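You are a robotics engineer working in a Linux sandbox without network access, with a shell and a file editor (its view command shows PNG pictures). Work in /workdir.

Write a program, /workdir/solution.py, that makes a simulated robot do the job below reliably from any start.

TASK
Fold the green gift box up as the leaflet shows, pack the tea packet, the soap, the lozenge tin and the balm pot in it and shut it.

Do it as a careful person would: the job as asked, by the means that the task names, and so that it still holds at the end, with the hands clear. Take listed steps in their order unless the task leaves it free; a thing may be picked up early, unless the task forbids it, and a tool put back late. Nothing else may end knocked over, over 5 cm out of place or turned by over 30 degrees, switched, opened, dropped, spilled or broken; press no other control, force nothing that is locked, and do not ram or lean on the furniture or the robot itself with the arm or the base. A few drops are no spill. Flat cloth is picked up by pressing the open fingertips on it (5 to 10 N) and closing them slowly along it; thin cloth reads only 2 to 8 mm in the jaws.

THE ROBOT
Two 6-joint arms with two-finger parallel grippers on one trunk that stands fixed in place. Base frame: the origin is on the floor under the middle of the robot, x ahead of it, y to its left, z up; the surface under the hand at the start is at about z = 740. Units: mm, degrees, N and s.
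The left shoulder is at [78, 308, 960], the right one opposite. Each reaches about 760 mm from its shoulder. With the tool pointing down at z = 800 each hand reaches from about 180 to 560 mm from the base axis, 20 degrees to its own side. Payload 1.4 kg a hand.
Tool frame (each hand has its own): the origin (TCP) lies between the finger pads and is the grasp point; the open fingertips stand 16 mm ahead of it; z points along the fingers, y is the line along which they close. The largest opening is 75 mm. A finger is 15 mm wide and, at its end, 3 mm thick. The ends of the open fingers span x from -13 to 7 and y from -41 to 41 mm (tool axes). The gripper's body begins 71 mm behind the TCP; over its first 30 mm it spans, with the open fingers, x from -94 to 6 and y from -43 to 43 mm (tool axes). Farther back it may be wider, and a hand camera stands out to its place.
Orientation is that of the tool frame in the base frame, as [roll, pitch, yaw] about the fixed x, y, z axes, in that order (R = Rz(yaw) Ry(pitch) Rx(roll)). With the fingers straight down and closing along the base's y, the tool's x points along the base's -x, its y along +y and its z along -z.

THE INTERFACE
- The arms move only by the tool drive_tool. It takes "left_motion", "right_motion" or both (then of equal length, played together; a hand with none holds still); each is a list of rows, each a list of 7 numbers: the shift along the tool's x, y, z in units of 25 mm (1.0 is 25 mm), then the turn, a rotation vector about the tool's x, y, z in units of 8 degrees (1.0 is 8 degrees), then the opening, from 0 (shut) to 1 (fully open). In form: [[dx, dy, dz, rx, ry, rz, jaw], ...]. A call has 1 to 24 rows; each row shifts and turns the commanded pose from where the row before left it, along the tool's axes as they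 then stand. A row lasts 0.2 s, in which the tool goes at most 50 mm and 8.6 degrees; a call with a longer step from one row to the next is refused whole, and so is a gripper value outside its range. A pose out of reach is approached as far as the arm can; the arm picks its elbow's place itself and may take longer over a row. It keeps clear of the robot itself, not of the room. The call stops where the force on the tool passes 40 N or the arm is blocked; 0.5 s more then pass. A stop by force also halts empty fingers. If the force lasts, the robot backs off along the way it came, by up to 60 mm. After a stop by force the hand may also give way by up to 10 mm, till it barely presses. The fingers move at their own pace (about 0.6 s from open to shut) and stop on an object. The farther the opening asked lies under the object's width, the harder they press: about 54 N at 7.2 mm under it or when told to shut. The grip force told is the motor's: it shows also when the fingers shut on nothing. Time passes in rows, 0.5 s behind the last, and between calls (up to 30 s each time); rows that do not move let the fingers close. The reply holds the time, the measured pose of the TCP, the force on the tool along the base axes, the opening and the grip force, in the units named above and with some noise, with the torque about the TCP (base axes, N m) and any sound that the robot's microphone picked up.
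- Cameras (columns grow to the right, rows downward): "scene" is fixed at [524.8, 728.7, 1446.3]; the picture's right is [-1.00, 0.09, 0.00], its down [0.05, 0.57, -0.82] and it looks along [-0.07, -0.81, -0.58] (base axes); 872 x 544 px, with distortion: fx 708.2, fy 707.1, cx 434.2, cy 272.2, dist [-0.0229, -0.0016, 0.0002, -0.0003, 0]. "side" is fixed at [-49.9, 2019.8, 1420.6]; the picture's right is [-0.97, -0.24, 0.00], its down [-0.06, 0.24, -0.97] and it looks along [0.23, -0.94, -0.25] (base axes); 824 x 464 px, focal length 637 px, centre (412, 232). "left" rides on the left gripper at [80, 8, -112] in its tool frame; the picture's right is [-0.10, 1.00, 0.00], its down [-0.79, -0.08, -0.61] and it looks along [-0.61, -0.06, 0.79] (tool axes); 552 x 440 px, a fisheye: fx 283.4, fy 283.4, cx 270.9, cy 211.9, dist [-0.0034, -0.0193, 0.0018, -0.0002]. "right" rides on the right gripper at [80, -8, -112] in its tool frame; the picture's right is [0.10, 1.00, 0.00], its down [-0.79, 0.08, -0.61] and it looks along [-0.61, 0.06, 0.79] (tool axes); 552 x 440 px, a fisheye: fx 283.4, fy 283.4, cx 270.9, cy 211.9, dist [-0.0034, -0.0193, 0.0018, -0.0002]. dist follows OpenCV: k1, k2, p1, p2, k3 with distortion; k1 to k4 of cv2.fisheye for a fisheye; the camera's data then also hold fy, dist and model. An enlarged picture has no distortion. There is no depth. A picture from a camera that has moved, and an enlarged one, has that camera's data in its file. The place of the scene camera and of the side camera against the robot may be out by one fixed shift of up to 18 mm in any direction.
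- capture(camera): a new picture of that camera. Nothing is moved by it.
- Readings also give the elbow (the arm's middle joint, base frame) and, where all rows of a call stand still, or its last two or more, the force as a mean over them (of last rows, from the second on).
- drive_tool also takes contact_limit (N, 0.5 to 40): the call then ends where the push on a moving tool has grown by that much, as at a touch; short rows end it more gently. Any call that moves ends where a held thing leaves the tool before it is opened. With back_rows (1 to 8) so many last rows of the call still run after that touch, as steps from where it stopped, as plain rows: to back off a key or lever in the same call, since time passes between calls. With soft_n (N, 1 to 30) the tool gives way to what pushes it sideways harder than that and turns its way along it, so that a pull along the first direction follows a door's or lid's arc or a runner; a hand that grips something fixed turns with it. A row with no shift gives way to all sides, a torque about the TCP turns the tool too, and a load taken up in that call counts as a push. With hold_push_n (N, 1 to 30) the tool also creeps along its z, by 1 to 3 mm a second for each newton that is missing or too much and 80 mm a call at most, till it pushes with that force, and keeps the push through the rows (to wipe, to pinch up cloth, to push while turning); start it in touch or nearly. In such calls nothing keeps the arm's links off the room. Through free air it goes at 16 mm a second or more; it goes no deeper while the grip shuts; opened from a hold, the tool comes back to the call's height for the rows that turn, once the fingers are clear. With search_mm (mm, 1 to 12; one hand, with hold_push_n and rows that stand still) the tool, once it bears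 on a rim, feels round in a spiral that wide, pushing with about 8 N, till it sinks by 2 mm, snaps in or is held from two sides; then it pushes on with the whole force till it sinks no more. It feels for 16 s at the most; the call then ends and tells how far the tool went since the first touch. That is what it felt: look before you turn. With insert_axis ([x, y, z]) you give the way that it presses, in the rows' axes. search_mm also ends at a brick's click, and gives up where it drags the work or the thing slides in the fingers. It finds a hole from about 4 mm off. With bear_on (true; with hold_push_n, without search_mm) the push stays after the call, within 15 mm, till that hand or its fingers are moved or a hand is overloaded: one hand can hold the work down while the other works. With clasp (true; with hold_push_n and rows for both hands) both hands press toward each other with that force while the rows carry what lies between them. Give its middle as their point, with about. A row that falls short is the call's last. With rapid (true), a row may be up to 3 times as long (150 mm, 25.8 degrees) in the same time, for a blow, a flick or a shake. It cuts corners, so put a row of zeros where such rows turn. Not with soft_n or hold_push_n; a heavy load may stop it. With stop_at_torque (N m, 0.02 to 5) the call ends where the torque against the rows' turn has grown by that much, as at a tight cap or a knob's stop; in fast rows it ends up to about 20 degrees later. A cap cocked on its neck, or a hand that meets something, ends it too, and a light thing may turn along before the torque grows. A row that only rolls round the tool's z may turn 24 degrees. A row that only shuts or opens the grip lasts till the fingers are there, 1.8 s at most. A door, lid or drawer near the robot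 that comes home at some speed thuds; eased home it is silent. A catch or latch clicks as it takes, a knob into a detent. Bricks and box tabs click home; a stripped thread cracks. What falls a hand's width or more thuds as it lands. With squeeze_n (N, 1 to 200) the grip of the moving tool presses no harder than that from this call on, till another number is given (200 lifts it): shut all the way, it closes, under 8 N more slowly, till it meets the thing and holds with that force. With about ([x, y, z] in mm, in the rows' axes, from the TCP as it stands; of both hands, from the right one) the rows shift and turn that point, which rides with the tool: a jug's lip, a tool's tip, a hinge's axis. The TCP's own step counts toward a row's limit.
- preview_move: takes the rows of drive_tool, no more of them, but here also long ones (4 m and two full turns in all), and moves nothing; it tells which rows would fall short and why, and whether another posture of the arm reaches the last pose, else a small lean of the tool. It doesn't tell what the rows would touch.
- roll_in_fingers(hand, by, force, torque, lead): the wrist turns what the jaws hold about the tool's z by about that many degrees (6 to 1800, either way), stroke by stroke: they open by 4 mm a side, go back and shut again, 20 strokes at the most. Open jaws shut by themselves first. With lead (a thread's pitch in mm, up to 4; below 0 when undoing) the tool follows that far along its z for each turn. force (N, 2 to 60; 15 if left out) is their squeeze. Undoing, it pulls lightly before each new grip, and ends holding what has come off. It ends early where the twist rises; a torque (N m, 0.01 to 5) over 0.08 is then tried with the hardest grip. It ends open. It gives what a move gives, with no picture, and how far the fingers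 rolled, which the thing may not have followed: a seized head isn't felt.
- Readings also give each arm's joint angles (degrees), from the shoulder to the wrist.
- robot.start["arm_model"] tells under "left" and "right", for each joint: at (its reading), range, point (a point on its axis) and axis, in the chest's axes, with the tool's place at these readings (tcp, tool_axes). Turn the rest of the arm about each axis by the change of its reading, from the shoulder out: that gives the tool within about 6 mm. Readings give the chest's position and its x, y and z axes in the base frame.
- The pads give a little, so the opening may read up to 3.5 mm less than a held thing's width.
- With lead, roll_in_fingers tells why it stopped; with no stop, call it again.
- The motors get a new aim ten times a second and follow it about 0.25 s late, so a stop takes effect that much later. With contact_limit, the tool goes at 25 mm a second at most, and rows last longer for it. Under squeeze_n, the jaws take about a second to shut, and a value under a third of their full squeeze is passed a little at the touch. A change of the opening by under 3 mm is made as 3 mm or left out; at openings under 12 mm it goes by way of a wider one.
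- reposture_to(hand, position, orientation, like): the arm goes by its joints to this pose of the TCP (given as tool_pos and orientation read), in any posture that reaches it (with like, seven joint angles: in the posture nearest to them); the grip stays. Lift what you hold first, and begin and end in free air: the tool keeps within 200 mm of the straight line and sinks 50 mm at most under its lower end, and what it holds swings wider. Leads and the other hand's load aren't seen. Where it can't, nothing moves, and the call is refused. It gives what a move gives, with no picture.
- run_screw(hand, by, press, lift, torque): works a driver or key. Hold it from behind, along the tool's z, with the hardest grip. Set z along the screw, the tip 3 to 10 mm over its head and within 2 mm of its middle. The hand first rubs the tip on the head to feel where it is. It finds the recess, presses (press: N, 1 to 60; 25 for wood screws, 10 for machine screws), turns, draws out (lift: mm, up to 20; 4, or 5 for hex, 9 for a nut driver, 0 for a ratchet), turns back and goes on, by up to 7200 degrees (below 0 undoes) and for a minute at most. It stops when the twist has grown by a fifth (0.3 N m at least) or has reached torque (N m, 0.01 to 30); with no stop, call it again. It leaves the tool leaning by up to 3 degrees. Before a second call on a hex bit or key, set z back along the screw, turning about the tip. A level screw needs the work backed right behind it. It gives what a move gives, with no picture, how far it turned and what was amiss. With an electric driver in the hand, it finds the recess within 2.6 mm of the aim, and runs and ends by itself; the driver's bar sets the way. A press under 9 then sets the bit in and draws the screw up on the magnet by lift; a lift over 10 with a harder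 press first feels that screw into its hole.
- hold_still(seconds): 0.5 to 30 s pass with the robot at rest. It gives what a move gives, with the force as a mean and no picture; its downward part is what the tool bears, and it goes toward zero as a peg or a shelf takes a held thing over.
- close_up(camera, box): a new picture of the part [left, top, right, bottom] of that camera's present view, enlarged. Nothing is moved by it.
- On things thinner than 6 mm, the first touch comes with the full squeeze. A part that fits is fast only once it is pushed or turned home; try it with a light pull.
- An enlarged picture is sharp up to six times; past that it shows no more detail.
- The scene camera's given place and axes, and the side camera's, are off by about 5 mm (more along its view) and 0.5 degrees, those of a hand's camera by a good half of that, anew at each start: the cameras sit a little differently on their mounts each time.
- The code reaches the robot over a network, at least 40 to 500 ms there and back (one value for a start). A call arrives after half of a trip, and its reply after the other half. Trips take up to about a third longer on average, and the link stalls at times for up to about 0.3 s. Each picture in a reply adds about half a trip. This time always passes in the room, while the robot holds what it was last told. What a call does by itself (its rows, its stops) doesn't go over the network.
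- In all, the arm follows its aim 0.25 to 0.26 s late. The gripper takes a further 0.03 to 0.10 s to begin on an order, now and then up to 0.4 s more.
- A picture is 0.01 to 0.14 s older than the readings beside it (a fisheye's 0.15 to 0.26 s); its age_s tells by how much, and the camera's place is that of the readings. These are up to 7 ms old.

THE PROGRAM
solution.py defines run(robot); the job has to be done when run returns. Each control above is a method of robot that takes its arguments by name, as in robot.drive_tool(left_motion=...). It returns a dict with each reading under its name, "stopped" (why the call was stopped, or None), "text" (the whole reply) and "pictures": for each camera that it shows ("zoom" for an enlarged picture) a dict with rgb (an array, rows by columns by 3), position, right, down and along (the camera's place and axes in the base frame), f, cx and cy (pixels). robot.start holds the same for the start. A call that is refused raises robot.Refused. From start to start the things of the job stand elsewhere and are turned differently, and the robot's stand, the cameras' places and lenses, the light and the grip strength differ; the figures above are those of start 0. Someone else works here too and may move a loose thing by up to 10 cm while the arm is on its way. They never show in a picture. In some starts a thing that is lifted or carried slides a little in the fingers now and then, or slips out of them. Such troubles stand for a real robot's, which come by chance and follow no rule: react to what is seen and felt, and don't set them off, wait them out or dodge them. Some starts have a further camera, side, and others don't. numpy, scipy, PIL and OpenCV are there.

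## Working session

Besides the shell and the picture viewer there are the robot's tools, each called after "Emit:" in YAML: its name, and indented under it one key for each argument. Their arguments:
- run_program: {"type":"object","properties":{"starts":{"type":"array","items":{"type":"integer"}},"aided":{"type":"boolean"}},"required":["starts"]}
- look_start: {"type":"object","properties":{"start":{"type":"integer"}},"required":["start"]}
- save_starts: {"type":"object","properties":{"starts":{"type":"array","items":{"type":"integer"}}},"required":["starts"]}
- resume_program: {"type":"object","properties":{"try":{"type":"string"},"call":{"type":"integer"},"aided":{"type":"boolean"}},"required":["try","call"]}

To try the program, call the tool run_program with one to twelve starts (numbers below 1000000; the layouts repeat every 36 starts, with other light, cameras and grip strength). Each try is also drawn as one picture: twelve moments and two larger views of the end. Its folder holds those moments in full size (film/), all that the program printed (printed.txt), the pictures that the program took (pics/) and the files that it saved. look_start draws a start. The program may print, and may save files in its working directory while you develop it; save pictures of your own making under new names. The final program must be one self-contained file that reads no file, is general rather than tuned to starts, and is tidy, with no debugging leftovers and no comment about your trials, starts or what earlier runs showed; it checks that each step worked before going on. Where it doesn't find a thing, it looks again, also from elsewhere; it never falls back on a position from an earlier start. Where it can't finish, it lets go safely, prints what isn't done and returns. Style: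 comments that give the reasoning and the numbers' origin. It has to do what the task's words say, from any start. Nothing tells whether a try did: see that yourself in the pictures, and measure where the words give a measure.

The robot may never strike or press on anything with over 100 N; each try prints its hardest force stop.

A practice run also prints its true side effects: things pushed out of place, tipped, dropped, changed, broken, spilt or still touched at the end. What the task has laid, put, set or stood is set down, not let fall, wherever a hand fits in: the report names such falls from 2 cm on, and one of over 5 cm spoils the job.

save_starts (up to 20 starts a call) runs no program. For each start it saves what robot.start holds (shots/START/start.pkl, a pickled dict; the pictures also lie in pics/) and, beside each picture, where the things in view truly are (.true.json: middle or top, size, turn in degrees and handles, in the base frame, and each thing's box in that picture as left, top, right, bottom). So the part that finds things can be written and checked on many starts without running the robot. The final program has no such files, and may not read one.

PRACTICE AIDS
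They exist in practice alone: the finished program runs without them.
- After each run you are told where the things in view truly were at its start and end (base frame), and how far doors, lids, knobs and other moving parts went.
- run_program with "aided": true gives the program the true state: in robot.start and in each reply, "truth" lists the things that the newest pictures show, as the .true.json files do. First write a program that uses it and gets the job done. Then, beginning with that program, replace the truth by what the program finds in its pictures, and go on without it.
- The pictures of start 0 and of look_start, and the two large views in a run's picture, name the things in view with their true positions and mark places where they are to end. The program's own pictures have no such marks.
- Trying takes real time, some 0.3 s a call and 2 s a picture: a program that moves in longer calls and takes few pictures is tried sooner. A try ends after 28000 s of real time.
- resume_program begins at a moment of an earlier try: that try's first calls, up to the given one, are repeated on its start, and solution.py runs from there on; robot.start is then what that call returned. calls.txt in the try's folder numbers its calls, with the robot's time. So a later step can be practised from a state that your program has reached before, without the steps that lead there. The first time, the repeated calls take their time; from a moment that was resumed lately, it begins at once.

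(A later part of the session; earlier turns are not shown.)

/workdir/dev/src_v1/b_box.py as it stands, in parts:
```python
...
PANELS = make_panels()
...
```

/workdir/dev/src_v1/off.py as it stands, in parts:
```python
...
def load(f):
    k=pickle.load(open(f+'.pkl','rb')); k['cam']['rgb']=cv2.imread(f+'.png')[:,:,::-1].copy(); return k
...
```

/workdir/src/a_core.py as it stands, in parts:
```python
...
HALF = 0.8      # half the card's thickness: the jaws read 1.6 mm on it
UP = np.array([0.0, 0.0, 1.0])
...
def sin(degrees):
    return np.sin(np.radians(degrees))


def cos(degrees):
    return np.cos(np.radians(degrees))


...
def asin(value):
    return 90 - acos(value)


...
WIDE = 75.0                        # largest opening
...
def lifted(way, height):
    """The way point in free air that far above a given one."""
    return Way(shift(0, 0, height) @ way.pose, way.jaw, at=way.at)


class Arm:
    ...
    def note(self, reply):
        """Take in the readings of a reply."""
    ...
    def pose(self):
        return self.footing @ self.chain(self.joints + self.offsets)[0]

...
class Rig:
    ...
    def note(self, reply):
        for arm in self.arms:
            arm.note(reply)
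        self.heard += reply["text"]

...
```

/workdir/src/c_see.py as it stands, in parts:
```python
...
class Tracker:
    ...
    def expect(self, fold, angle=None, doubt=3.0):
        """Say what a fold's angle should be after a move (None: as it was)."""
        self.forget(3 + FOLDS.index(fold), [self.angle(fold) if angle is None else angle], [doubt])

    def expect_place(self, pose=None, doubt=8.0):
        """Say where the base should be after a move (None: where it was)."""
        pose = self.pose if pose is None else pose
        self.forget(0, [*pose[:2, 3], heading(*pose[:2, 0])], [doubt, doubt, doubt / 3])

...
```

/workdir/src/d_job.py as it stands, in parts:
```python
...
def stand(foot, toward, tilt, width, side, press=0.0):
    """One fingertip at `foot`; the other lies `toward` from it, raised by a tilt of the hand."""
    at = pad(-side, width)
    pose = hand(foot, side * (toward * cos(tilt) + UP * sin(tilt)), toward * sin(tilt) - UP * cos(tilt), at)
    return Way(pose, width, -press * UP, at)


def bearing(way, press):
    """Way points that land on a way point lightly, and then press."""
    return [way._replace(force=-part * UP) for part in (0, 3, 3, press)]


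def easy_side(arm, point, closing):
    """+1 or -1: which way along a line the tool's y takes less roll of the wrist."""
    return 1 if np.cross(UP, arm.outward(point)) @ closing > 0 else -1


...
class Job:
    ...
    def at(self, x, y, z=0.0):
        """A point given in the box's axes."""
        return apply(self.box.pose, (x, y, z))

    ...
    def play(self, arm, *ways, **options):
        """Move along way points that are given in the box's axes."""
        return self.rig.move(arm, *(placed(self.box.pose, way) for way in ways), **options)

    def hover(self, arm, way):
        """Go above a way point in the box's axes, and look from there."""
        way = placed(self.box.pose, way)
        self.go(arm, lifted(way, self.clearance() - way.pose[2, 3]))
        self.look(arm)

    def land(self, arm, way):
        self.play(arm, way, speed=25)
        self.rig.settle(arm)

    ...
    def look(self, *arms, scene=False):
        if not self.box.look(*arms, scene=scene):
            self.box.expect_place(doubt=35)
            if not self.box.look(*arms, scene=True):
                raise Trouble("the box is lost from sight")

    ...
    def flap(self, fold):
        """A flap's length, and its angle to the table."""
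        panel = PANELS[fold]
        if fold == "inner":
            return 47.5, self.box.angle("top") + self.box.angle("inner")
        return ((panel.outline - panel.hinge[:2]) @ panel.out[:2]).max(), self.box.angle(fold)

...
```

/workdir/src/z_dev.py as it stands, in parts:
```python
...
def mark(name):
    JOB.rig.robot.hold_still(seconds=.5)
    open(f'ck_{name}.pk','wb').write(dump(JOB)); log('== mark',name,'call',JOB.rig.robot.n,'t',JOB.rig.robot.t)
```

```bash
cd /workdir/src; cat d_job.py; cat y_draw.py z_dev.py; cat e3.py e4.py e5.py
```

```text
# --------------------------------------------------------------------------
# The job
# --------------------------------------------------------------------------

X, Y = np.eye(3)[:2]
FLOOR = 2 * HALF   # the top of flat card above the table
WALL = 48.4        # the box's height


def pad(side, width):
    """The tip of one finger's pad (tool axes); side is +1 or -1 along the tool's y."""
    return TIP + [0, side * width / 2, 0]


def hand(point, closing, pointing=-UP, at=TIP):
    """The tool's pose with its point `at` at a point, and its y and z as given."""
    x = unit(np.cross(closing, pointing))
    return frame(x, np.cross(unit(pointing), x), unit(pointing), point) @ shift(*-np.asarray(at))


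def stand(foot, toward, tilt, width, side, press=0.0):
    """One fingertip at `foot`; the other lies `toward` from it, raised by a tilt of the hand."""
    at = pad(-side, width)
    pose = hand(foot, side * (toward * cos(tilt) + UP * sin(tilt)), toward * sin(tilt) - UP * cos(tilt), at)
    return Way(pose, width, -press * UP, at)


def bearing(way, press):
    """Way points that land on a way point lightly, and then press."""
    return [way._replace(force=-part * UP) for part in (0, 3, 3, press)]


def easy_side(arm, point, closing):
    """+1 or -1: which way along a line the tool's y takes less roll of the wrist."""
    return 1 if np.cross(UP, arm.outward(point)) @ closing > 0 else -1


def leaning(arm, point, closing, least=0, jaw=WIDE):
    """The most upright way point at a place that the arm reaches, leaning away from it."""
    upright = hand(point, closing * easy_side(arm, point, closing))
    for tilt in range(least, 61, 5):
        pose = turn(np.cross(arm.outward(point), UP) * tilt, point) @ upright
        if arm.reaches(Way(pose), Way(shift(*arm.outward(point) * 20 + UP * 30) @ pose)):
            return Way(pose, jaw)
    raise Trouble(f"the {arm.name} hand does not reach {np.round(point)}")


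def set_after(peak):
    """The angle that a fold keeps: the card springs back by about half."""
    return max(0.0, 0.53 * (peak - 4))


def lying(x, y, yaw):
    return shift(x, y, TABLE + HALF) @ turn(UP * yaw)


class Job:
    def __init__(self, robot):
        self.rig = Rig(robot)
        self.left, self.right = self.rig.arms
        self.box = Tracker(self.rig)

    def at(self, x, y, z=0.0):
        """A point given in the box's axes."""
        return apply(self.box.pose, (x, y, z))

    def clearance(self):
        """A height at which the fingertips pass over the box and the goods."""
        return max(self.box.outline()[:, 2].max(), TABLE + 30) + 40

    def go(self, arm, way):
        self.rig.move(arm, *self.rig.route(arm, way, self.clearance()), speed=45)

    def play(self, arm, *ways, **options):
        """Move along way points that are given in the box's axes."""
        return self.rig.move(arm, *(placed(self.box.pose, way) for way in ways), **options)

    def hover(self, arm, way):
        """Go above a way point in the box's axes, and look from there."""
        way = placed(self.box.pose, way)
        self.go(arm, lifted(way, self.clearance() - way.pose[2, 3]))
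        self.look(arm)

    def land(self, arm, way):
        self.play(arm, way, speed=25)
        self.rig.settle(arm)

    def park(self, arm):
        point = arm.points[0] * [1, 1, 0] + [230, 0 if arm is self.left else -130, TABLE + 200]
        self.go(arm, leaning(arm, point, np.cross(UP, arm.outward(point))))

    def look(self, *arms, scene=False):
        if not self.box.look(*arms, scene=scene):
            self.box.expect_place(doubt=35)
            if not self.box.look(*arms, scene=True):
                raise Trouble("the box is lost from sight")

    def view(self, arm, target, roll=0.0, tilt=0, height=110.0):
        """Bring the hand's camera to where it looks at a point of the table."""
        closing = turn(UP * roll)[:3, :3] @ np.cross(UP, arm.outward(target))
        point = target + UP * height
        over = np.linalg.norm((point - arm.points[0])[:2]) - 560
        self.go(arm, leaning(arm, point - arm.outward(point) * max(over, 0), closing, tilt))

    def survey(self):
        """Find the blank, and learn the hands' errors from views of it."""
        picture = self.box.prepare(self.rig.robot.start["pictures"]["scene"])
        if self.box.find_flat_blank(picture) < 0.3 or not self.box.learn([picture]):
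            raise Trouble("the blank is not to be seen")
        for x, y, roll, tilt in ((0, 120, 0, 0), (60, 0, 75, 0), (60, 180, -75, 25)):
            self.view(self.right, self.at(x, y), roll, tilt)
            self.look(self.right)
        self.park(self.right)
        for x, y, roll in ((60, -170, 0), (0, -150, -60)):
            self.view(self.left, self.at(x, y), roll)
            self.look(self.left)
        self.park(self.left)
        self.look(scene=True)

    def slide(self, goal):
        """Draw the blank over the table under one fingertip of the right hand."""
        arm = self.right
        toward = self.box.pose[:3, :3].T @ np.cross(UP, arm.outward(self.at(0, 50)))
        way = stand(np.array([0, 50, HALF]), toward, 0, 10, 1)
        self.go(arm, placed(self.box.pose, lifted(way, 8)))
        start, end = placed(self.box.pose, way), placed(goal, way)
        force = 6 * (0.75 * unit((end.pose - start.pose)[:3, 3]) - UP)
        self.rig.move(arm, *bearing(start, 6), start._replace(force=force), end._replace(force=force),
                      speed=12, spin=4)
        note('slid')
        self.box.expect_place(shift(*(arm.pose - end.pose)[:3, 3]) @ goal, 15)
        self.rig.move(arm, Way(arm.pose), lifted(Way(arm.pose, WIDE), 100))
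        self.look(arm, scene=True)

    def carry(self, goal, side=1):
        """Move the box by its right side."""
        arm = self.right
        way = Way(hand((87, 0, 18), side * X), 45)
        self.go(arm, placed(self.box.pose, way))
        held = way._replace(jaw=0)
        self.play(arm, held, squeeze_n=20)
        self.rig.move(arm, placed(goal, held), speed=15, spin=4)
        note('carried')
        self.box.expect_place(goal, 12)
        self.play(arm, way, way, lifted(way._replace(jaw=WIDE), 90))
        self.box.expect("right side")
        self.look(arm, scene=True)

    def flap(self, fold):
        """A flap's length, and its angle to the table."""
        panel = PANELS[fold]
        if fold == "inner":
            return 47.5, self.box.angle("top") + self.box.angle("inner")
        return ((panel.outline - panel.hinge[:2]) @ panel.out[:2]).max(), self.box.angle(fold)

    def pinch(self, fold, most=170.0, most_tilt=40.0, squeeze=9.0, press=20.0):
        """Turn a flap up between one finger on its parent and one behind its edge."""
        arm, box, panel = self.right, self.box, PANELS[fold]
        side = easy_side(arm, self.at(*panel.hinge), box.pose[:3, :3] @ panel.out)
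        length, start = self.flap(fold)
        edge = length * max(0, cos(start))
        low = start < 10   # the outer fingertip has to be down on the table to catch the edge
        inside = min(WIDE - edge - (6 if low else 3), 0.85 * length)
        hinge = panel.hinge + HALF * UP + (22 * X if fold == "inner" else 0)

        def way(tilt, width, press=0.0, foot=inside):
            return stand(hinge - foot * panel.out, panel.out, tilt, width, side, press)

        first = -2.5 if low else 2
        wide = way(first, WIDE, foot=min(inside, WIDE - edge - (6 if low else 15)))
        self.hover(arm, wide)
        self.land(arm, lifted(wide, 6))
        down = way(first, WIDE)._replace(at=TIP) if low else way(first, WIDE)
        self.play(arm, lifted(down, 4), *bearing(down, press), speed=10)
        width = inside + edge
        self.play(arm, way(first, width, press)._replace(jaw=width - 32, at=down.at), squeeze_n=squeeze)
        # While the edge sticks to the pad, tilting the hand about the inner fingertip
        # turns the flap; once it leans far enough on the pad it slides and the jaws shut.
        ways, tilt, lead = [], 4, start
        while tilt < most_tilt and arm.reaches(placed(box.pose, way(tilt + 4, width, press))):
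            tilt += 4
            lead = asin(min(0.95, sin(start - first) + inside * (sin(tilt) - sin(first)) / length))
            width = min(width, inside * cos(tilt) + length * cos(lead))
            ways.append(way(tilt, width - 4, press)._replace(jaw=inside + edge - 32))
            if lead > 56 and tilt >= 24:
                break
        self.play(arm, *ways)
        note(f'tilted {tilt} w{width:.0f}')
        peak = tilt + lead
        if lead > 46 or (lead > 30 and arm.width < arm.jaw + 2):
            least = max(9, inside * cos(tilt) + length * cos(most - tilt) + 5)
            self.play(arm, *(way(tilt, w, press) for w in np.linspace(arm.width, least, 8)[1:]), squeeze_n=20)
            peak = tilt + acos((arm.width - 5 - inside * cos(tilt)) / length)
        note(f'peak {peak:.0f}', snap=True)
        opening = [way(tilt, w, 6) for w in np.linspace(arm.width, WIDE, int((WIDE - arm.width) / 15) + 2)]
        self.play(arm, *opening, way(tilt, WIDE), lifted(way(tilt, WIDE, foot=inside - 8), 15),
                  lifted(way(tilt / 2, WIDE, foot=20), length + 15), lifted(way(0, WIDE), length + 50))
        box.expect_place()
        box.expect(fold, (start + set_after(peak)) / 2, 8 + abs(set_after(peak) - start) / 4)
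        if fold == "inner":
            box.expect("top", box.angle("inner") / 5)
        for child in FOLDS:
            if PANELS[child].parent == fold and peak > 130:
                box.expect(child, doubt=10)
        self.look(arm, scene=True)

    def crease(self, fold):
        """Press a standing flap flat on its parent, so that it springs back to upright."""
        arm, box, panel = self.right, self.box, PANELS[fold]
        side = easy_side(arm, self.at(*panel.hinge), box.pose[:3, :3] @ panel.out)
        length, start = self.flap(fold)
        inside = length + 7

        def way(tilt, width, press=0.0, foot=inside):
            return stand(panel.hinge + HALF * UP - foot * panel.out, panel.out, tilt, width, side, press)

        wide = way(6, WIDE, foot=min(inside, WIDE - length * cos(start) - 15))
        self.hover(arm, wide)
        self.land(arm, lifted(wide, 6))
        self.play(arm, lifted(way(8, WIDE), 4), *bearing(way(8, WIDE), 18), speed=10)
        self.play(arm, way(24, 62, 18), *(way(24, w, 18) for w in range(56, 19, -6)), squeeze_n=25)
        note('over')
        flat = way(8, 20, 18)
        self.play(arm, flat, flat._replace(at=TIP))
        note('flat', snap=True)
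        self.play(arm, way(24, 20, 10), *(way(24, w, 8) for w in range(30, 76, 9)), way(24, WIDE),
                  lifted(way(12, WIDE, foot=35), 20), lifted(way(0, WIDE, foot=35), length + 50))
        box.expect_place()
        box.expect(fold, 86, 6)
        for child in FOLDS:
            if PANELS[child].parent == fold:
                box.expect(child, doubt=10)
        self.look(arm, scene=True)

    def ear_ways(self, fold):
        panel = PANELS[fold]
        inward = -np.sign(panel.hinge[0]) * X
        corner = -86.3 * inward + panel.hinge[1] * Y
        up = UP * sin(87) - inward * cos(87)
        axis = up * np.cross(panel.out, inward)[2]
        length = ((panel.outline - panel.hinge[:2]) @ panel.out[:2]).max()
        ahead, radius = (-panel.out, 30) if fold.startswith("right") else (panel.out, length - 4)
        flat = hand(corner + 22 * up + radius * panel.out, np.cross(ahead, up), -up)

        def way(angle, jaw=0.0, press=0.0):
            pose = turn(axis * angle, corner) @ flat
            return Way(pose, jaw, -press * UP, apply(inv(pose), corner - panel.out * max(0, angle) * 0.3))

        start = self.box.angle(fold)
        return ([way(start, 40)], [way(start)],
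                [way(angle, 0, 3 + angle / 15) for angle in np.linspace(start, 160, 14)],
                [*(way(angle, 0, (angle - 70) / 8) for angle in range(148, 83, -16)), way(84), way(84, 30), way(84, 30),
                 lifted(way(84, 30), 45), lifted(way(84, WIDE), 80)])

    def ear(self, fold):
        arm = self.right
        (wide,), *parts = self.ear_ways(fold)
        log('margins', [round(float(arm.margin(arm.posture(self.box.pose @ w.pose)))) for p in parts for w in p[::3]])
        self.hover(arm, wide._replace(jaw=WIDE))
        self.land(arm, wide)
        for k, part in enumerate(parts):
            self.play(arm, *part, squeeze_n=40)
            note(f'ear{k}', snap=k == 1)
        self.box.expect_place(doubt=15)
        self.box.expect(fold, 70, 25)
        self.box.expect(PANELS[fold].parent)
        self.look(arm, scene=True)

    def front_ways(self, side, tilt, start):
        fold = PANELS["front"].hinge

        def way(y, z, lean, width, force=(0, 0), finger=-1):
            at = pad(side * finger, width)
            closing, down = Y * cos(lean) + UP * sin(lean), Y * sin(lean) - UP * cos(lean)
            aside = tilt * max(0, 1 - lean / 30)
            return Way(hand(fold + (10, y, z), side * closing, down * cos(aside) - X * sin(aside), at), width, (0, *force), at)

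        low = max(11, 47 * sin(start) - 16)
        overlap = (47 * sin(start) + 1 - low) / cos(20)

        def along(*parts):
            return sum(length * np.array([-cos(angle), sin(angle)]) for length, angle in parts)

        def fingertip(front, rest, top):
            lying = max(front + rest, 70)
            return along((WALL, front), (6, front + top), (47, front + rest), (-overlap, lying), (2, lying - 90))

        def lifting(front, rest, ahead=0):
            return way(*fingertip(front, rest, rest / 3.2) + (ahead, 0), 30, min(2 + front, 32), (0, 0) if ahead else (2.2, -1.3), 1)

        def rolling(rest):
            y, z = fingertip(88, rest, 80)
            return way(y, z, 0, y + 7, (1, -5), 1)

        bent = max(start + 25, 62)
        y, z = fingertip(90, 86, 21)
        return ([lifting(0, start, -14)],
                [lifting(0, start + 5), *(lifting(a, bent) for a in (12, 28, 44, 60, 72, 80))],
                [way(*fingertip(87, 72, 21), 14, y - 7, (1.3, -2.7), 1), way(y, z, 0, y - 7, (1, -3.5), 1)],
                [way(7, 54, -3, y - 7, (1, -12))],
                [way(8, 52, -3, y - 7, (1, -20))],
                [way(9, 50, -3, y - 7, (1, -28))],
                [way(9, 50, -3, y - 7, (1, -33))],
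                [way(y, z + 2, 0, y - 7, (1.5, -3), 1), way(y, z + 1, 10, y + 8, (1.5, -3), 1)],
                [rolling(110), rolling(125)],
                [rolling(140), rolling(155)],
                [way(-2, 18, 0, 8, (0, -4))._replace(jaw=0)],
                [way(-12, 18, 0, 30), way(-22, 70, 0, 50), way(-70, 110, 0, WIDE)])

    def front(self):
        left, right, box = self.left, self.right, self.box
        side = easy_side(left, self.at(0, -75), box.pose[:3, 1])
        for tilt in range(0, 45, 5):
            (first,), *parts = self.front_ways(side, tilt, self.flap("inner")[1])
            if left.reaches(*(placed(box.pose, part[-1]) for part in parts)):
                break
        log('side', side, 'tilt', tilt)
        pin = stand(np.array([18, 30, HALF]), -Y, 30, 14, easy_side(right, self.at(0, 45), -box.pose[:3, 1]))
        self.park(right)
        self.hover(left, first._replace(jaw=WIDE))
        self.go(right, placed(box.pose, lifted(pin, 8)))
        self.play(right, *bearing(pin, 16))
        box.expect_place(doubt=4)
        self.look(left)
        self.land(left, first)
        left.load = np.zeros(3)
        for k, part in enumerate(parts[:-1]):
            if 2 <= k <= 5: self.play(left, *part)
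            else: self.rig.follow(left, *(placed(box.pose, w) for w in part), most=4 if k < 4 else 8, speed=12, squeeze_n=30)
            note(f'roll{k} {box.pose[:3,:3].T@left.way.force}', k > 5, left)
        self.play(left, *parts[-1])
        self.play(right, pin, lifted(pin, 60))
        self.park(right)
        box.expect_place()
        for fold in FOLDS:
            if fold in ("front", "top", "inner") or "side" in fold or "front ear" in fold:
                box.expect(fold, 89, 3)
        self.look(left, scene=True)
        self.park(left)
def overlay(tr, pic, scale=1.5):
    im=cv2.resize(np.uint8(pic.rgb[:,:,::-1]),None,fx=scale,fy=scale,interpolation=cv2.INTER_CUBIC).copy()
    cs,_=cv2.findContours(pic.clear,cv2.RETR_LIST,cv2.CHAIN_APPROX_SIMPLE)
    cv2.drawContours(im,[np.int32(c*scale) for c in cs],-1,(255,128,0),1)
    p,al,_=tr.edges(pic); at,n=pic.edge_pixels(p,al)
    if not hasattr(pic,'distances'): pic.map_edges()
    d,seen=pic.edge_distance(at,n)
    if seen.any():
        off,i,o=pic.steepest_fall(pic.green,at[seen],n[seen],2); ok=(i>5)&(o<.5*i)&(np.abs(off)<1.2)
        for u,k in zip(at[seen],ok): cv2.circle(im,tuple(int(v) for v in (u+.5)*scale),2,(0,255,255) if k else (0,0,255),-1)
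    return im
TRUE={'front':'front wall','top':'wall top','inner':'inner wall','back':'back wall','tuck':'lid flap','right wing':'right lid wing','left wing':'left lid wing'}
SHORT={f:(''.join(w[0] for w in f.split()) if ' ' in f else f[:3]) for f in FOLDS}
def true_box(truth):
    th={t['name']:t for t in truth}; b=th.get('green gift box')
    if b is None: return None
    A=[(0,0)];B=[b['centre'][:2]]
    for n,p in [('front wall',(0,-75.6)),('right side',(86.3,0)),('left side',(-86.3,0)),('back wall',(0,75.6))]:
        if 'green gift box '+n in th: A.append(p); B.append(th['green gift box '+n]['pivot'][:2])
    A=np.array(A,float);B=np.array(B,float); a=A-A.mean(0); bb=B-B.mean(0)
    y0=np.radians(b['yaw']); w=15000
    yaw=np.degrees(np.arctan2((a[:,0]*bb[:,1]-a[:,1]*bb[:,0]).sum()+w*np.sin(y0),(a*bb).sum()+w*np.cos(y0)))
    return np.r_[B.mean(0)-turn(UP*yaw)[:2,:2]@A.mean(0),yaw%360]
def true_angles(truth):
    th={t['name']:t for t in truth}
    return {f:th['green gift box '+TRUE.get(f,f)]['now'] for f in FOLDS if 'green gift box '+TRUE.get(f,f) in th}
def restore(s,robot):
    robot.start={**s['start'],'pictures':{k:{**v,'rgb':np.zeros(v['shape'],'u1')} for k,v in s['cams'].items()}}
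    job=Job(robot)
    for a,d in zip(job.rig.arms,s['arms']): a.__dict__.update(d); a.way=Way(*a.way)
    job.box.__dict__.update(s['box']); job.__dict__.update(s['job'])
    return job
import pickle,base64,zlib,traceback,time
np.set_printoptions(precision=1,suppress=True,linewidth=200)
LOG=open('log.txt','w')
def log(*a): print(*a,file=LOG); LOG.flush()
class Proxy:
    def __init__(s,robot,n=0): s.robot=robot; s.start=robot.start; s.truth=robot.start.get('truth'); s.n=n; s.t=0; s.stops=''
    def __getattr__(s,name):
        if name=='Refused': return s.robot.Refused
        def call(**kw):
            s.n+=1; r=getattr(s.robot,name)(**kw); s.truth=r.get('truth',s.truth); s.t=r.get('t',s.t)
            if name=='drive_tool':
                odd=[l[:150] for l in r['text'].split('\n') if not l.startswith(('t:','left_','right_','chest','left joints','right joints','stops so far'))]
                if odd: log('  NOTE',s.n,odd)
            return r
        return call
def fmt(a): return ' '.join(f'{SHORT[f]}:{v:.0f}' for f,v in a.items() if abs(v)>1.5)
LAST={}
def changed(a):
    d={f:v for f,v in a.items() if abs(v-LAST.get(f,0))>1.4}; LAST.update(d); return ' '.join(f'{SHORT[f]}:{v:.0f}' for f,v in d.items())
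def truth_text():
    t=JOB.rig.robot.truth
    if not t: return ''
    b=true_box(t); tl=[x['tilt'] for x in t if x['name']=='green gift box']
    return '| '+(' '.join(f'{v:.0f}' for v in b)+(f' tilt{tl[0]}' if tl[0]>1 else '') if b is not None else '')+' '+changed(true_angles(t))
def snapshot(name,pts=None):
    p=JOB.box.close_up(JOB.box.outline() if pts is None else pts); cv2.imwrite(f's{JOB.rig.robot.n:04d}_{name.split()[0]}.jpg',np.uint8(p.rgb[:,:,::-1]))
def note(tag,snap=False,arm=None):
    arms=arm if isinstance(arm,tuple) else (arm or JOB.right,)
    if snap and SNAPS: snapshot(tag,apply(arms[0].pose,TIP)+np.array(corners((-70,70),(-70,70),(-10,70))))
    elif TRUTH: JOB.rig.robot.close_up(camera='scene',box=near_box(apply(arms[0].pose,TIP)))
    out=[]
    for a in arms:
        tip=abs(a.way.at[2]-16)<.1; at=pad(np.sign(round(a.way.at[1],1)),a.width) if tip else TIP; B=inv(JOB.box.pose); i=lambda v:','.join(f'{x:.0f}' for x in v)
        out.append(f'{a.name[0]}[{i(apply(B@a.pose,at))}] lag[{i(apply(B@a.way.pose,a.way.at if tip else TIP)-apply(B@a.pose,at))}] F[{i(B[:3,:3]@a.force)}] w{a.width:.0f}/{a.grip:.0f}')
    log(JOB.rig.robot.n,tag,*out,truth_text())
SNAPS=True; TRUTH=False
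def near_box(p):
    w=Picture(JOB.rig.robot.start['pictures']['scene']); JOB.box.place_cameras(w); u,v=w.pixels(p); return [int(u-50),int(v-40),int(u+50),int(v+40)]
def dump(job):
    r=job.rig.robot; job.rig.robot=None; s=dict(n=r.n,start={k:v for k,v in r.start.items() if k!='pictures'},
        cams={k:{**{a:b for a,b in v.items() if a!='rgb'},'shape':v['rgb'].shape} for k,v in r.start['pictures'].items()},
        arms=[a.__dict__|{'way':tuple(a.way)} for a in job.rig.arms],box={k:v for k,v in job.box.__dict__.items() if k!='rig'},
        job={k:v for k,v in job.__dict__.items() if k not in('rig','left','right','box')}); job.rig.robot=r
    return pickle.dumps(s)
_learn=Tracker.learn
def learn(self,pictures):
    st=dump(JOB); s0=self.state.copy(); ok=_learn(self,pictures); r=JOB.rig.robot
    pickle.dump((st,[({k:v for k,v in p.data.items() if k!='rgb'},cv2.imencode('.jpg',np.uint8(p.rgb),[cv2.IMWRITE_JPEG_QUALITY,98,cv2.IMWRITE_JPEG_SAMPLING_FACTOR,cv2.IMWRITE_JPEG_SAMPLING_FACTOR_444])[1],p.arm and p.arm.name) for p in pictures],r.truth),open(f'k{r.n:04d}.pk','wb'))
    err=''
    if r.truth:
        b=true_box(r.truth); ta=true_angles(r.truth); d={f:self.angle(f)-v for f,v in ta.items() if abs(self.angle(f)-v)>3}
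        if d: err+=' ERR '+fmt(d)
        if b is not None and (np.hypot(*(self.state[:2]-b[:2]))>14 or abs(wrap(self.state[2]-b[2]))>2): err+=f' PLACE {b}'
    if len(pictures)>1: log(r.n,'seen',truth_text())
    log(r.n,' look',''.join(p.arm.name[0] if p.arm else 's' for p in pictures),'' if ok else 'FAILED','%d/%d'%self.agreement,' '.join(f'{v:.0f}' for v in self.state[:3]%[1e9,-1e9,360]),fmt({f:self.angle(f) for f in FOLDS}),err)
    return ok
Tracker.learn=learn
def run(robot):
    global JOB
    if CHECK:
        s=pickle.loads(zlib.decompress(base64.b64decode(CHECK))); JOB=restore(s,Proxy(robot,s['n']))
    else: JOB=Job(Proxy(robot))
    t0=time.time()
    try: script(JOB)
    except Exception: log(traceback.format_exc())
    log('end',JOB.rig.robot.t,'real',round(time.time()-t0))
def mark(name):
    JOB.rig.robot.hold_still(seconds=.5)
    open(f'ck_{name}.pk','wb').write(dump(JOB)); log('== mark',name,'call',JOB.rig.robot.n,'t',JOB.rig.robot.t)
def script(j):
    j.survey(); mark('survey')
    x,y,yaw=j.box.state[:3]
    j.slide(lying(445,y-10,yaw))
    for fold in('right side','left side'):
        log('--',fold)
        for k in range(5):
            if j.box.angle(fold)>74: break
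            j.pinch(fold,most=150)
        if fold=='right side': j.carry(lying(440,-230,175))
    mark('sides')
    for fold in ('right front ear','left front ear'): j.ear(fold)
    j.carry(lying(440,-230,200))
    for fold in ('right back ear','left back ear'): j.ear(fold)
    mark('ears')
    for k in range(5):
        if j.flap('top')[1]>60: break
        j.pinch('top')
    mark('top')
def script(j):
    j.front()
    mark('front')
def script(j):
    left,right,box=j.left,j.right,j.box
    global TRUTH
    w=j.front_ways(-1,30,27)[-2][0]
    w=w._replace(pose=shift(0,0,19)@w.pose)
    j.play(left,w,squeeze_n=8)
    note('held',True,left)
    pin = stand(np.array([35, 35, HALF]), -Y, 30, 14, easy_side(right, j.at(0, 45), -box.pose[:3, 1]))
    at=np.array([-16.,0,3]); lean=24
    down=-Y*sin(lean)-UP*cos(lean)
    ridge=Way(hand((-62,-71,52),np.cross(down,UP),down,at),6,at=at)
    j.play(right,pin,lifted(pin,80),Way(shift(0,60,40)@ridge.pose,6,at=at),lifted(ridge,10))
    j.rig.settle(right)
    note('over',True,(left,right))
    for f in (10,20,28,35):
        j.play(right, *(bearing(ridge, f) if f == 10 else [ridge._replace(force=-f * UP)]))
        note(f'press{f}', True, (left, right))
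    j.play(left,w,squeeze_n=50)
    note('hard',True,(left,right))
    j.play(right, ridge, lifted(ridge, 15), Way(shift(0,90,50)@ridge.pose,6,at=at))
    note('lifted', True, (left, right))
    j.park(right)
    j.play(left,*j.front_ways(-1,30,27)[-1])
    note('off',True,left)
    mark('front')
```

```bash
cd /workdir; ls; ls runs | tail -40; ls dev; ls runs/035*; cat runs/035*/log.txt; python3 -c "
import json,glob
f=glob.glob('shots/6/pics/*scene*true.json')[0]
for t in json.load(open(f)) if isinstance(json.load(open(f)),list) else json.load(open(f)).get('things'): print(t)
"
```

```text
__pycache__
dev
pics
runs
shots
solution.py
src
start0
003_start1
004_start4
005_start4
006_start0
007_start15
007_start25
008_start6
009_start13
010_start6
011_start6
012_start6
013_start6
014_start6
015_start6
016_start6
017_start6
018_start6
019_start0
019_start6
020_start6
021_start6
022_start6
023_start6
024_start6
025_start6
026_start6
027_start6
028_start6
029_start6
030_start6
031_start6
032_start6
033_start6
034_start6
035_start6
a2.py
a3.py
a4.py
base.py
cam.py
e1.py
e2.py
e3.py
e4.py
e5.py
e6.py
fing.py
geo.py
lg
lib.py
mk
model.py
mos.py
r1.py
src_v1
top.py
x.py
calls.txt
ck_front.pk
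film
film.png
k0274.pk
k0277.pk
k0318.pk
log.txt
pics
printed.txt
s0299_roll6.jpg
s0304_roll7.jpg
s0308_roll8.jpg
s0313_roll9.jpg
solution.py
side -1 tilt 30
274  look l  245/257 414 -191 187 top:5 inn:25 rs:82 rfe:83 rbe:82 ls:83 lfe:75 lbe:75  ERR inn:4
277  look l  186/196 419 -190 187 top:5 inn:24 rs:82 rfe:80 rbe:82 ls:88 lfe:75 lbe:75  ERR inn:4
289 roll0 [-0.5  1.9 -1.6] l[11,-57,77] lag[-1,-1,-2] F[7,-8,2] w33/0 | 423 -186 187 fro:83 top:17 inn:38 rs:79 rfe:88 rbe:83 ls:84 lfe:89 lbe:70
291 roll1 [-0.7  1.  -4.4] l[11,-41,59] lag[-1,1,-0] F[4,-8,3] w30/0 | 423 -186 187 fro:91 top:24 inn:67 rs:81 rfe:93 lfe:95
292 roll2 [ -0.   1. -12.] l[14,-70,56] lag[-4,1,-2] F[2,-6,12] w30/0 | 423 -186 187 inn:71
293 roll3 [ -0.   1. -20.] l[16,-70,54] lag[-6,2,-2] F[1,-8,23] w30/0 | 423 -186 187 
294 roll4 [ -0.   1. -28.] l[18,-73,45] lag[-8,6,5] F[2,-6,30] w30/1 | 423 -186 187 top:26
295 roll5 [ -0.   1. -33.] l[19,-72,44] lag[-9,6,6] F[0,1,36] w30/0 | 423 -186 187 top:28 inn:67
299 roll6 [-0.3  0.9 -2.9] l[8,-36,58] lag[2,-4,1] F[-2,3,1] w43/0 | 423 -186 187 fro:90 top:25 rfe:91 lfe:91
304 roll7 [-0.8  0.1 -6.6] l[10,-38,34] lag[0,-5,-1] F[-3,8,4] w40/1 | 423 -186 187 inn:103 rs:84
  NOTE 307 ['stopped in row 1 (left hand): the held thing left the tool; the commanded pose is now the measured one']
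308 roll8 [0. 0. 0.] l[7,-57,19] lag[0,0,0] F[-0,2,-0] w36/2 | 423 -186 187 top:21 inn:116 rs:86 rfe:90 ls:86
313 roll9 [-1.2  2.6 -3.7] l[15,-98,11] lag[-5,21,7] F[6,-13,3] w8/31 | 414 -164 186 tilt2 top:56 inn:124 bac:2 rs:88 ls:88 lbe:63
318 seen | 417 -160 185 fro:52 top:28 inn:72 bac:-0 rs:83 rfe:84 ls:82 lfe:82
318  look ls  313/351 415 -164 185 fro:89 top:89 inn:89 rs:84 rfe:84 rbe:82 ls:82 lfe:85 lbe:62  ERR fro:37 top:61 inn:17
== mark front call 320 t 512.1
end 512.1 real 132
{'name': 'green gift box', 'centre': [497.0, -212.0, 741.0], 'size': [172.0, 151.0, 2.0], 'yaw': 171.0, 'tilt': 0, 'foot_top_z': [740.0, 742.0], 'box': [354, 285, 468, 373]}
{'name': 'tea packet', 'centre': [379.0, 76.0, 758.0], 'size': [66.0, 46.0, 20.0], 'yaw': -97.0, 'tilt': 0, 'foot_top_z': [748.0, 768.0], 'box': [383, 198, 413, 227]}
{'name': 'green gift box inside', 'top': [497.0, -214.0, 742.0], 'size': [146.0, 116.0], 'yaw': 171.0}
{'name': 'soap', 'centre': [395.0, 170.0, 758.0], 'size': [60.0, 42.0, 20.0], 'yaw': -97.0, 'tilt': 0, 'foot_top_z': [748.0, 768.0], 'box': [403, 176, 429, 201]}
{'name': 'lozenge tin', 'centre': [478.0, 156.0, 757.0], 'size': [58.0, 38.0, 18.0], 'yaw': -97.0, 'tilt': 0, 'foot_top_z': [748.0, 766.0], 'box': [437, 186, 460, 209]}
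{'name': 'balm pot', 'centre': [462.0, 62.0, 757.0], 'size': [46.0, 46.0, 19.0], 'yaw': -99.0, 'tilt': 0, 'foot_top_z': [748.0, 767.0], 'box': [422, 213, 442, 232]}
{'name': 'green gift box right side', 'centre': [388.0, -195.0, 741.0], 'moves': 'turns', 'axis': [0.16, 0.99, 0.0], 'pivot': [412.0, -199.0, 741.0], 'now': 0.0, 'shut_open': [90.0, 0.0], 'box': [332, 278, 390, 340]}
{'name': 'green gift box right back ear', 'centre': [372.0, -293.0, 741.0], 'handles': [[373.0, -313.0, 741.0]], 'moves': 'turns', 'axis': [-0.99, 0.16, 0.0], 'pivot': [375.0, -266.0, 741.0], 'now': 0.0, 'shut_open': [90.0, 0.0], 'box': [322, 331, 353, 362]}
{'name': 'goods board', 'centre': [429.0, 116.0, 744.0], 'size': [200.0, 170.0, 8.0], 'yaw': -99.0, 'tilt': 0, 'foot_top_z': [740.0, 748.0], 'box': [372, 175, 473, 248]}
{'name': 'green gift box right front ear', 'centre': [404.0, -94.0, 741.0], 'handles': [[412.0, -72.0, 741.0]], 'moves': 'turns', 'axis': [0.99, -0.16, 0.0], 'pivot': [399.0, -123.0, 741.0], 'now': -0.0, 'shut_open': [90.0, 0.0], 'box': [370, 261, 402, 286]}
{'name': 'green gift box back wall', 'centre': [481.0, -311.0, 741.0], 'moves': 'turns', 'axis': [-0.99, 0.16, 0.0], 'pivot': [485.0, -287.0, 741.0], 'now': -0.0, 'shut_open': [90.0, 0.0], 'box': [341, 341, 438, 396]}
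{'name': 'green gift box right lid wing', 'centre': [365.0, -392.0, 741.0], 'handles': [[350.0, -401.0, 741.0]], 'moves': 'turns', 'axis': [0.16, 0.99, 0.0], 'pivot': [384.0, -392.0, 741.0], 'now': 0.0, 'shut_open': [90.0, 0.0], 'box': [286, 364, 341, 426]}
{'name': 'green gift box front wall', 'centre': [513.0, -113.0, 741.0], 'moves': 'turns', 'axis': [0.99, -0.16, 0.0], 'pivot': [509.0, -138.0, 741.0], 'now': -0.0, 'shut_open': [90.0, 0.0], 'box': [391, 268, 478, 312]}
{'name': 'green gift box wall top', 'centre': [517.0, -87.0, 741.0], 'moves': 'turns', 'axis': [0.99, -0.16, 0.0], 'pivot': [516.0, -90.0, 741.0], 'now': -0.0, 'shut_open': [90.0, 0.0], 'box': [402, 267, 477, 294]}
{'name': 'green gift box inner wall', 'centre': [521.0, -60.0, 741.0], 'handles': [[524.0, -45.0, 741.0]], 'moves': 'turns', 'axis': [0.99, -0.16, 0.0], 'pivot': [517.0, -84.0, 741.0], 'now': -0.0, 'shut_open': [90.0, 0.0], 'box': [403, 253, 483, 292]}
{'name': 'green gift box lid', 'centre': [466.0, -405.0, 741.0], 'moves': 'turns', 'axis': [-0.99, 0.16, 0.0], 'pivot': [477.0, -335.0, 741.0], 'now': 0.0, 'shut_open': [90.0, 0.0], 'box': [299, 362, 425, 470]}
```

```bash
cd /workdir; ls runs/001*/ runs/001*/pics | head -40; find . -iname '*leaf*' | head
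```

```text
ls: cannot access 'runs/001*/': No such file or directory
ls: cannot access 'runs/001*/pics': No such file or directory
```

```bash
cd /workdir; ls pics | head; ls start0/pics; cat runs/031*/log.txt | grep -v " look " | cut -c1-200; cat runs/029*/log.txt | grep -v " look "| cut -c1-200;  cat runs/030*/log.txt | grep -v " look "| cut -c1-200; cat runs/034*/log.txt | grep -v " look "| cut -c1-200; python3 -c "import mujoco; print(mujoco.__version__)"; pip list 2>/dev/null | head -60
```

```text
000_left.json
000_left.png
000_right.json
000_right.png
000_scene.json
000_scene.png
000_side.json
000_side.png
side -1 tilt 15
282 roll0 [ 0.   3.4 -2.3] l[41,-140,43] lag[-1,2,2] F[-2,-2,-0] w17/0 | 414 -187 187 fro:8 top:21 inn:46 rs:80 rfe:81 rbe:82 ls:82 lfe:76 lbe:75
287 roll1 [-0.3  1.9 -1.2] l[41,-53,78] lag[-1,-2,-4] F[2,-4,2] w62/0 | 414 -187 187 fro:81 top:19 inn:43 rs:79 rfe:87 ls:80 lfe:88
290 roll2 [-0.4  1.2 -4.2] l[40,-40,58] lag[0,-6,-8] F[5,-7,4] w39/1 | 414 -187 187 fro:91 top:22 inn:62 rs:80 rfe:97 lfe:95
292 roll3 [-0.8  1.2 -7.1] l[40,-45,48] lag[-0,-6,-13] F[-4,7,10] w30/0 | 414 -187 187 top:16 inn:93 rs:82 rfe:93 ls:82 lfe:92
294 roll4 [-0.7  0.9 -7.9] l[40,-75,46] lag[-0,-4,-18] F[-3,6,12] w16/54 | 414 -187 187 top:10 inn:114 rfe:90 lfe:90
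296 roll5 [-0.5  0.  -9. ] l[37,-77,39] lag[3,-8,-23] F[3,-2,14] w23/12 | 414 -187 187 fro:90 top:17 inn:111 rs:84 ls:84
298 roll6 [-0.4  0.1 -7. ] l[37,-76,39] lag[3,-1,-23] F[3,-7,13] w18/53 | 414 -188 186 top:22 inn:117
== mark squeezed call 299 t 486.8
  NOTE 301 ['right hand out of reach, approached as far as the arm can: row 9 (row 9: the arm would meet the other arm; short by 24.0 mm and 1.0 degrees)']
  NOTE 302 ['right hand out of reach, approached as far as the arm can: row 1 (row 1: the arm would meet the other arm; short by 13.0 mm and 2.0 degrees)']
  NOTE 303 ['right hand out of reach, approached as far as the arm can: row 1 (row 1: the arm would meet the other arm; short by 10.0 mm and 2.0 degrees)']
304 over l[37,-76,39] lag[3,-2,-23] F[1,-0,9] w12/4 r[-40,-54,65] lag[-20,-18,-2] F[2,-0,2] w2/0 | 414 -188 186 top:33 inn:125 rs:87 rbe:80 ls:87
305 press12 l[37,-76,39] lag[3,-2,-23] F[-0,0,7] w11/4 r[-35,-36,16] lag[-25,-36,35] F[1,-1,6] w2/0 | 414 -188 186 
306 press20 l[37,-76,39] lag[3,-2,-23] F[0,-1,9] w11/4 r[-35,-32,13] lag[-25,-39,38] F[2,-2,14] w1/0 | 414 -188 186 
308 press28 l[36,-75,39] lag[4,-2,-23] F[1,-1,9] w11/4 r[-34,-29,9] lag[-26,-43,42] F[4,-3,25] w1/0 | 414 -188 186 
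  NOTE 309 ['right hand out of reach, approached as far as the arm can: row 6 (row 6: the arm would meet the other arm; short by 19.0 mm and 0.0 degrees)']
309 lifted l[37,-76,39] lag[3,-2,-23] F[0,-0,9] w12/5 r[-40,-56,60] lag[75,91,21] F[0,-1,-2] w2/0 | 414 -188 186 
313 seen | 412 -186 186 fro:52 top:17 inn:75 rs:83 rfe:84 lfe:82
== mark front call 315 t 510.4
end 510.4 real 132
side -1 tilt 25
283 roll0 [ 0.2  3.2 -1.5] l[-1,-139,47] lag[1,0,-0] F[0,-4,-1] w21/0 | 417 -186 188 fro:10 top:21 inn:45 rs:80 rfe:81 rbe:83 ls:83 lfe:76 lbe:74
286 roll1 [ 0.3  2.7 -1. ] l[1,-89,79] lag[-1,-3,-4] F[1,-4,0] w62/0 | 417 -186 188 fro:51 inn:47 lfe:82
289 roll2 [-0.3  2.  -2.1] l[1,-45,74] lag[-1,-4,-4] F[7,-6,2] w62/1 | 417 -186 188 fro:84 rfe:88 lfe:89
290 roll3 [-0.4  1.6 -3.5] l[-0,-45,69] lag[0,-0,-1] F[-3,3,3] w45/1 | 417 -186 188 top:23 inn:53
292 roll4 [-0.5  1.5 -4.3] l[1,-40,54] lag[-1,-3,-5] F[5,-7,5] w40/0 | 417 -186 188 fro:91 inn:69 rfe:97 lfe:99
294 roll5 [-0.9  1.8 -6.1] l[0,-44,40] lag[-0,-4,-7] F[5,-6,8] w32/1 | 417 -186 188 inn:101 rs:84 rfe:92 lfe:92
297 roll6 [-0.9  1.9 -6.6] l[-1,-57,39] lag[1,-5,-16] F[6,-10,10] w20/11 | 417 -187 188 top:25 inn:115 rs:85 ls:85
299 roll7 [-0.9  1.5 -6.9] l[-2,-77,38] lag[2,-1,-16] F[7,-11,11] w13/47 | 417 -187 188 fro:90 top:36 inn:121 rfe:90 lfe:90
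301 roll8 [ -0.9   1.6 -28.9] l[4,-80,26] lag[-4,2,-6] F[1,2,32] w7/54 | 417 -187 188 top:53 inn:125 rs:88 ls:88
303 roll9 [-1.1  0.8 -3.8] l[-3,-76,38] lag[3,-2,-16] F[3,-1,9] w6/54 | 417 -187 187 
307 roll10 [-0.1  0.2 -1.3] l[0,-145,104] lag[-0,-0,6] F[-4,8,1] w74/0 | 417 -186 187 fro:52 top:27 inn:72 rs:83 rfe:84 ls:84 lfe:83
311 seen | 417 -186 188 
== mark front call 313 t 503.6
end 503.6 real 126
side -1 tilt 20
283 roll0 [ 0.1  3.6 -2.1] l[-1,-139,47] lag[1,1,-0] F[-1,-3,0] w17/0 | 418 -187 188 fro:10 top:21 inn:46 rs:80 rfe:81 rbe:83 ls:83 lfe:76 lbe:74
288 roll1 [ 0.2  2.8 -2.1] l[0,-58,80] lag[-0,-1,-3] F[3,-4,2] w50/0 | 418 -187 188 fro:78 top:19 inn:43 rfe:87 lfe:88
291 roll2 [-0.2  1.2 -1.8] l[1,-131,50] lag[-1,2,4] F[4,-3,2] w47/0 | 418 -187 188 fro:37 top:10 inn:25 rfe:84 lfe:82
294 roll3 [ 0.   2.2 -1.5] l[-1,-69,69] lag[1,-1,-2] F[-4,-0,-1] w50/0 | 418 -187 188 fro:88 top:12 inn:27 rs:78 rfe:89 lfe:89
296 roll4 [ 0.2  2.2 -6.6] l[-1,-66,60] lag[1,6,1] F[2,-5,7] w30/0 | 418 -187 188 fro:91 top:18 inn:38 rfe:94 lfe:98
298 roll5 [ 0.   4.4 -7.7] l[-0,-64,59] lag[0,7,-9] F[4,-10,10] w27/0 | 418 -187 188 top:22 inn:46 lfe:100
301 roll6 [-0.3  3.9 -8.1] l[1,-61,57] lag[-1,2,-18] F[5,-13,12] w23/0 | 418 -187 188 top:27 inn:59 rs:81 rfe:95
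304 roll7 [-0.6  3.1 -8.6] l[-0,-62,56] lag[0,-3,-22] F[-1,-1,12] w16/0 | 418 -187 188 top:33 lfe:98
306 roll8 [-0.7  2.2 -6.8] l[-2,-66,57] lag[2,-12,-27] F[0,-1,11] w0/42 | 418 -187 188 fro:93 top:36 inn:48 rfe:112 lfe:117
310 roll9 [-0.6  0.8 -3.9] l[-6,-65,55] lag[6,-13,-43] F[2,-2,14] w0/42 | 418 -187 188 top:41 inn:44 rfe:118 lfe:125
314 roll10 [ 0.2 -0.4 -2.6] l[2,-152,102] lag[-2,6,8] F[-3,5,1] w74/0 | 418 -187 188 fro:54 top:21 inn:32 rfe:84 lfe:83
318 seen | 418 -187 188 
== mark front call 320 t 513.1
end 513.1 real 141
side -1 tilt 20
286 roll0 [-0.   1.6 -1. ] l[11,-54,79] lag[-1,-4,-3] F[4,-5,2] w40/0 | 422 -186 188 fro:82 top:18 inn:42 rs:79 rfe:88 rbe:83 ls:85 lfe:88 lbe:75
290 roll1 [ 0.   0.3 -0.2] l[13,-133,50] lag[-3,0,1] F[2,-3,1] w40/0 | 422 -186 188 fro:39 top:9 inn:25 rfe:84 lfe:82
293 roll2 [-0.2  1.6 -1.2] l[9,-72,68] lag[1,0,0] F[6,-8,2] w40/0 | 422 -186 188 fro:86 top:11 inn:27 rfe:89 lfe:89
295 roll3 [-0.   0.8 -4.7] l[9,-66,62] lag[1,3,1] F[-1,0,4] w21/1 | 422 -186 188 fro:91 top:16 inn:37 rfe:92 lfe:91
297 roll4 [ 0.1  1.4 -8.3] l[9,-63,58] lag[1,5,-3] F[-5,1,9] w24/0 | 422 -186 188 top:23 inn:51 rfe:94 lfe:100
301 roll5 [ -0.5   4.6 -12.9] l[10,-60,55] lag[-0,3,-4] F[1,-8,14] w26/0 | 422 -186 188 top:30 inn:64 rs:82 lfe:101
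306 roll6 [ -1.6   6.4 -17.5] l[13,-46,5] lag[-3,-12,40] F[-5,7,7] w28/16 | 422 -186 188 top:34 inn:116 rs:86 rfe:90 lfe:90
  NOTE 308 ['stopped in row 2 (left hand): the held thing left the tool; the commanded pose is now the measured one']
309 roll7 [0. 0. 0.] l[11,-66,8] lag[0,0,0] F[6,-12,1] w25/1 | 421 -183 188 inn:122 ls:87
  NOTE 310 ['stopped in row 2 (left hand): the held thing left the tool; the commanded pose is now the measured one']
311 roll8 [0. 0. 0.] l[17,-77,10] lag[0,0,0] F[-0,2,-0] w14/2 | 417 -178 189 top:49 rs:88
316 roll9 [-0.4  0.8 -1.3] l[14,-80,11] lag[-4,1,7] F[5,-9,-1] w12/2 | 418 -182 188 top:52
321 roll10 [-1.2  2.6  3.4] l[10,-80,21] lag[0,2,-3] F[-8,13,-4] w8/14 | 420 -180 186 tilt4 top:57 bac:4
326 seen | 419 -183 187 fro:52 top:31 inn:72 rs:83 rfe:84 ls:83 lfe:82 lbe:77
== mark front call 328 t 520.2
end 520.2 real 144
3.10.0
```

View /workdir/start0/pics/000_scene.png

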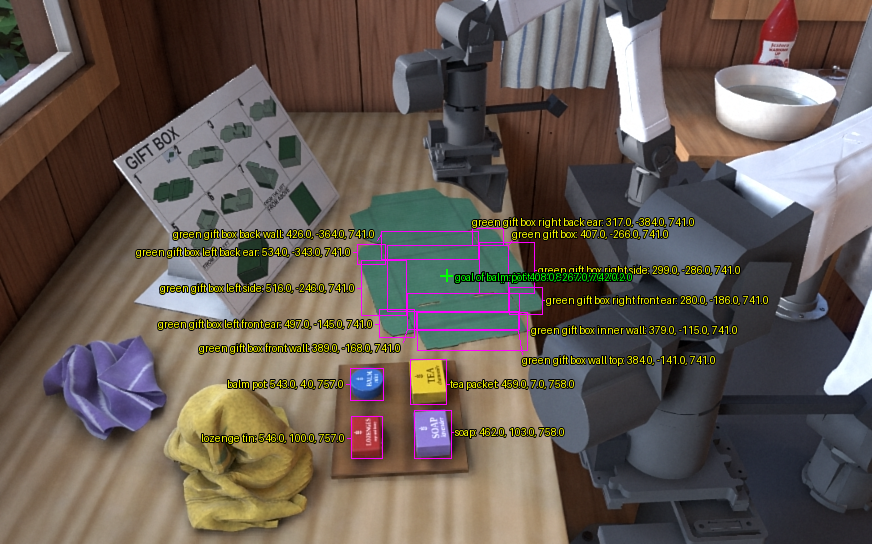

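```bash
cd /workdir/src
cat > e6.py <<'E'
def script(j):
    global TRUTH
    self=j; fold='inner'; press=22
    arm, box, panel = self.right, self.box, PANELS[fold]
    side = easy_side(arm, self.at(*panel.hinge), box.pose[:3, :3] @ panel.out)
    length, start = self.flap(fold)
    edge = length * max(0, cos(start))
    inside = min(WIDE - edge - 3, 0.85 * length)
    hinge = panel.hinge + HALF * UP + 22 * X
    def way(tilt, width, press=0.0, foot=inside):
        return stand(hinge - foot * panel.out, panel.out, tilt, width, side, press)
    first=2
    wide = way(first, WIDE, foot=min(inside, WIDE - edge - 15))
    self.hover(arm, wide)
    self.land(arm, lifted(wide, 6))
    down = way(first, WIDE)
    self.play(arm, lifted(down, 4), *bearing(down, press), speed=10)
    width = inside + edge
    self.play(arm, way(first, width, press)._replace(jaw=width - 32, at=down.at), squeeze_n=9)
    ways, tilt, lead = [], 4, start
    while tilt < 40:
        tilt += 4
        lead = asin(min(0.95, sin(start - first) + inside * (sin(tilt) - sin(first)) / length))
        width = min(width, inside * cos(tilt) + length * cos(lead))
        ways.append(way(tilt, width - 4, press)._replace(jaw=inside + edge - 32))
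        if lead > 56 and tilt >= 24: break
    self.play(arm, *ways)
    note(f'tilted {tilt} w{width:.0f} inside {inside:.0f}',True)
    self.play(arm, way(0, inside+6, press))
    note('level',True)
    self.play(arm, way(-1, inside, press), squeeze_n=200)
    note('touch',True)
    for w in (inside-6,inside-12,10,0):
        self.play(arm, way(0, max(w,2), press, foot=min(inside,max(w,2)+5))._replace(jaw=w))
        note(f'close{w:.0f}',True)
    self.play(arm, way(20, 2, 12, foot=7)._replace(jaw=0))
    note('roll',True)
    self.play(arm, way(0, 2, 6, foot=7)._replace(jaw=0), way(0, 40, 0, foot=10),lifted(way(0, 60, 0, foot=15),90))
    note('off',True)
    box.expect_place(); box.expect('top',50,10); box.expect('inner',25,15)
    self.look(arm,scene=True)
    mark('braked')
E
./mk e6.py 027 top
```

```text
resume 027_start6 271
```

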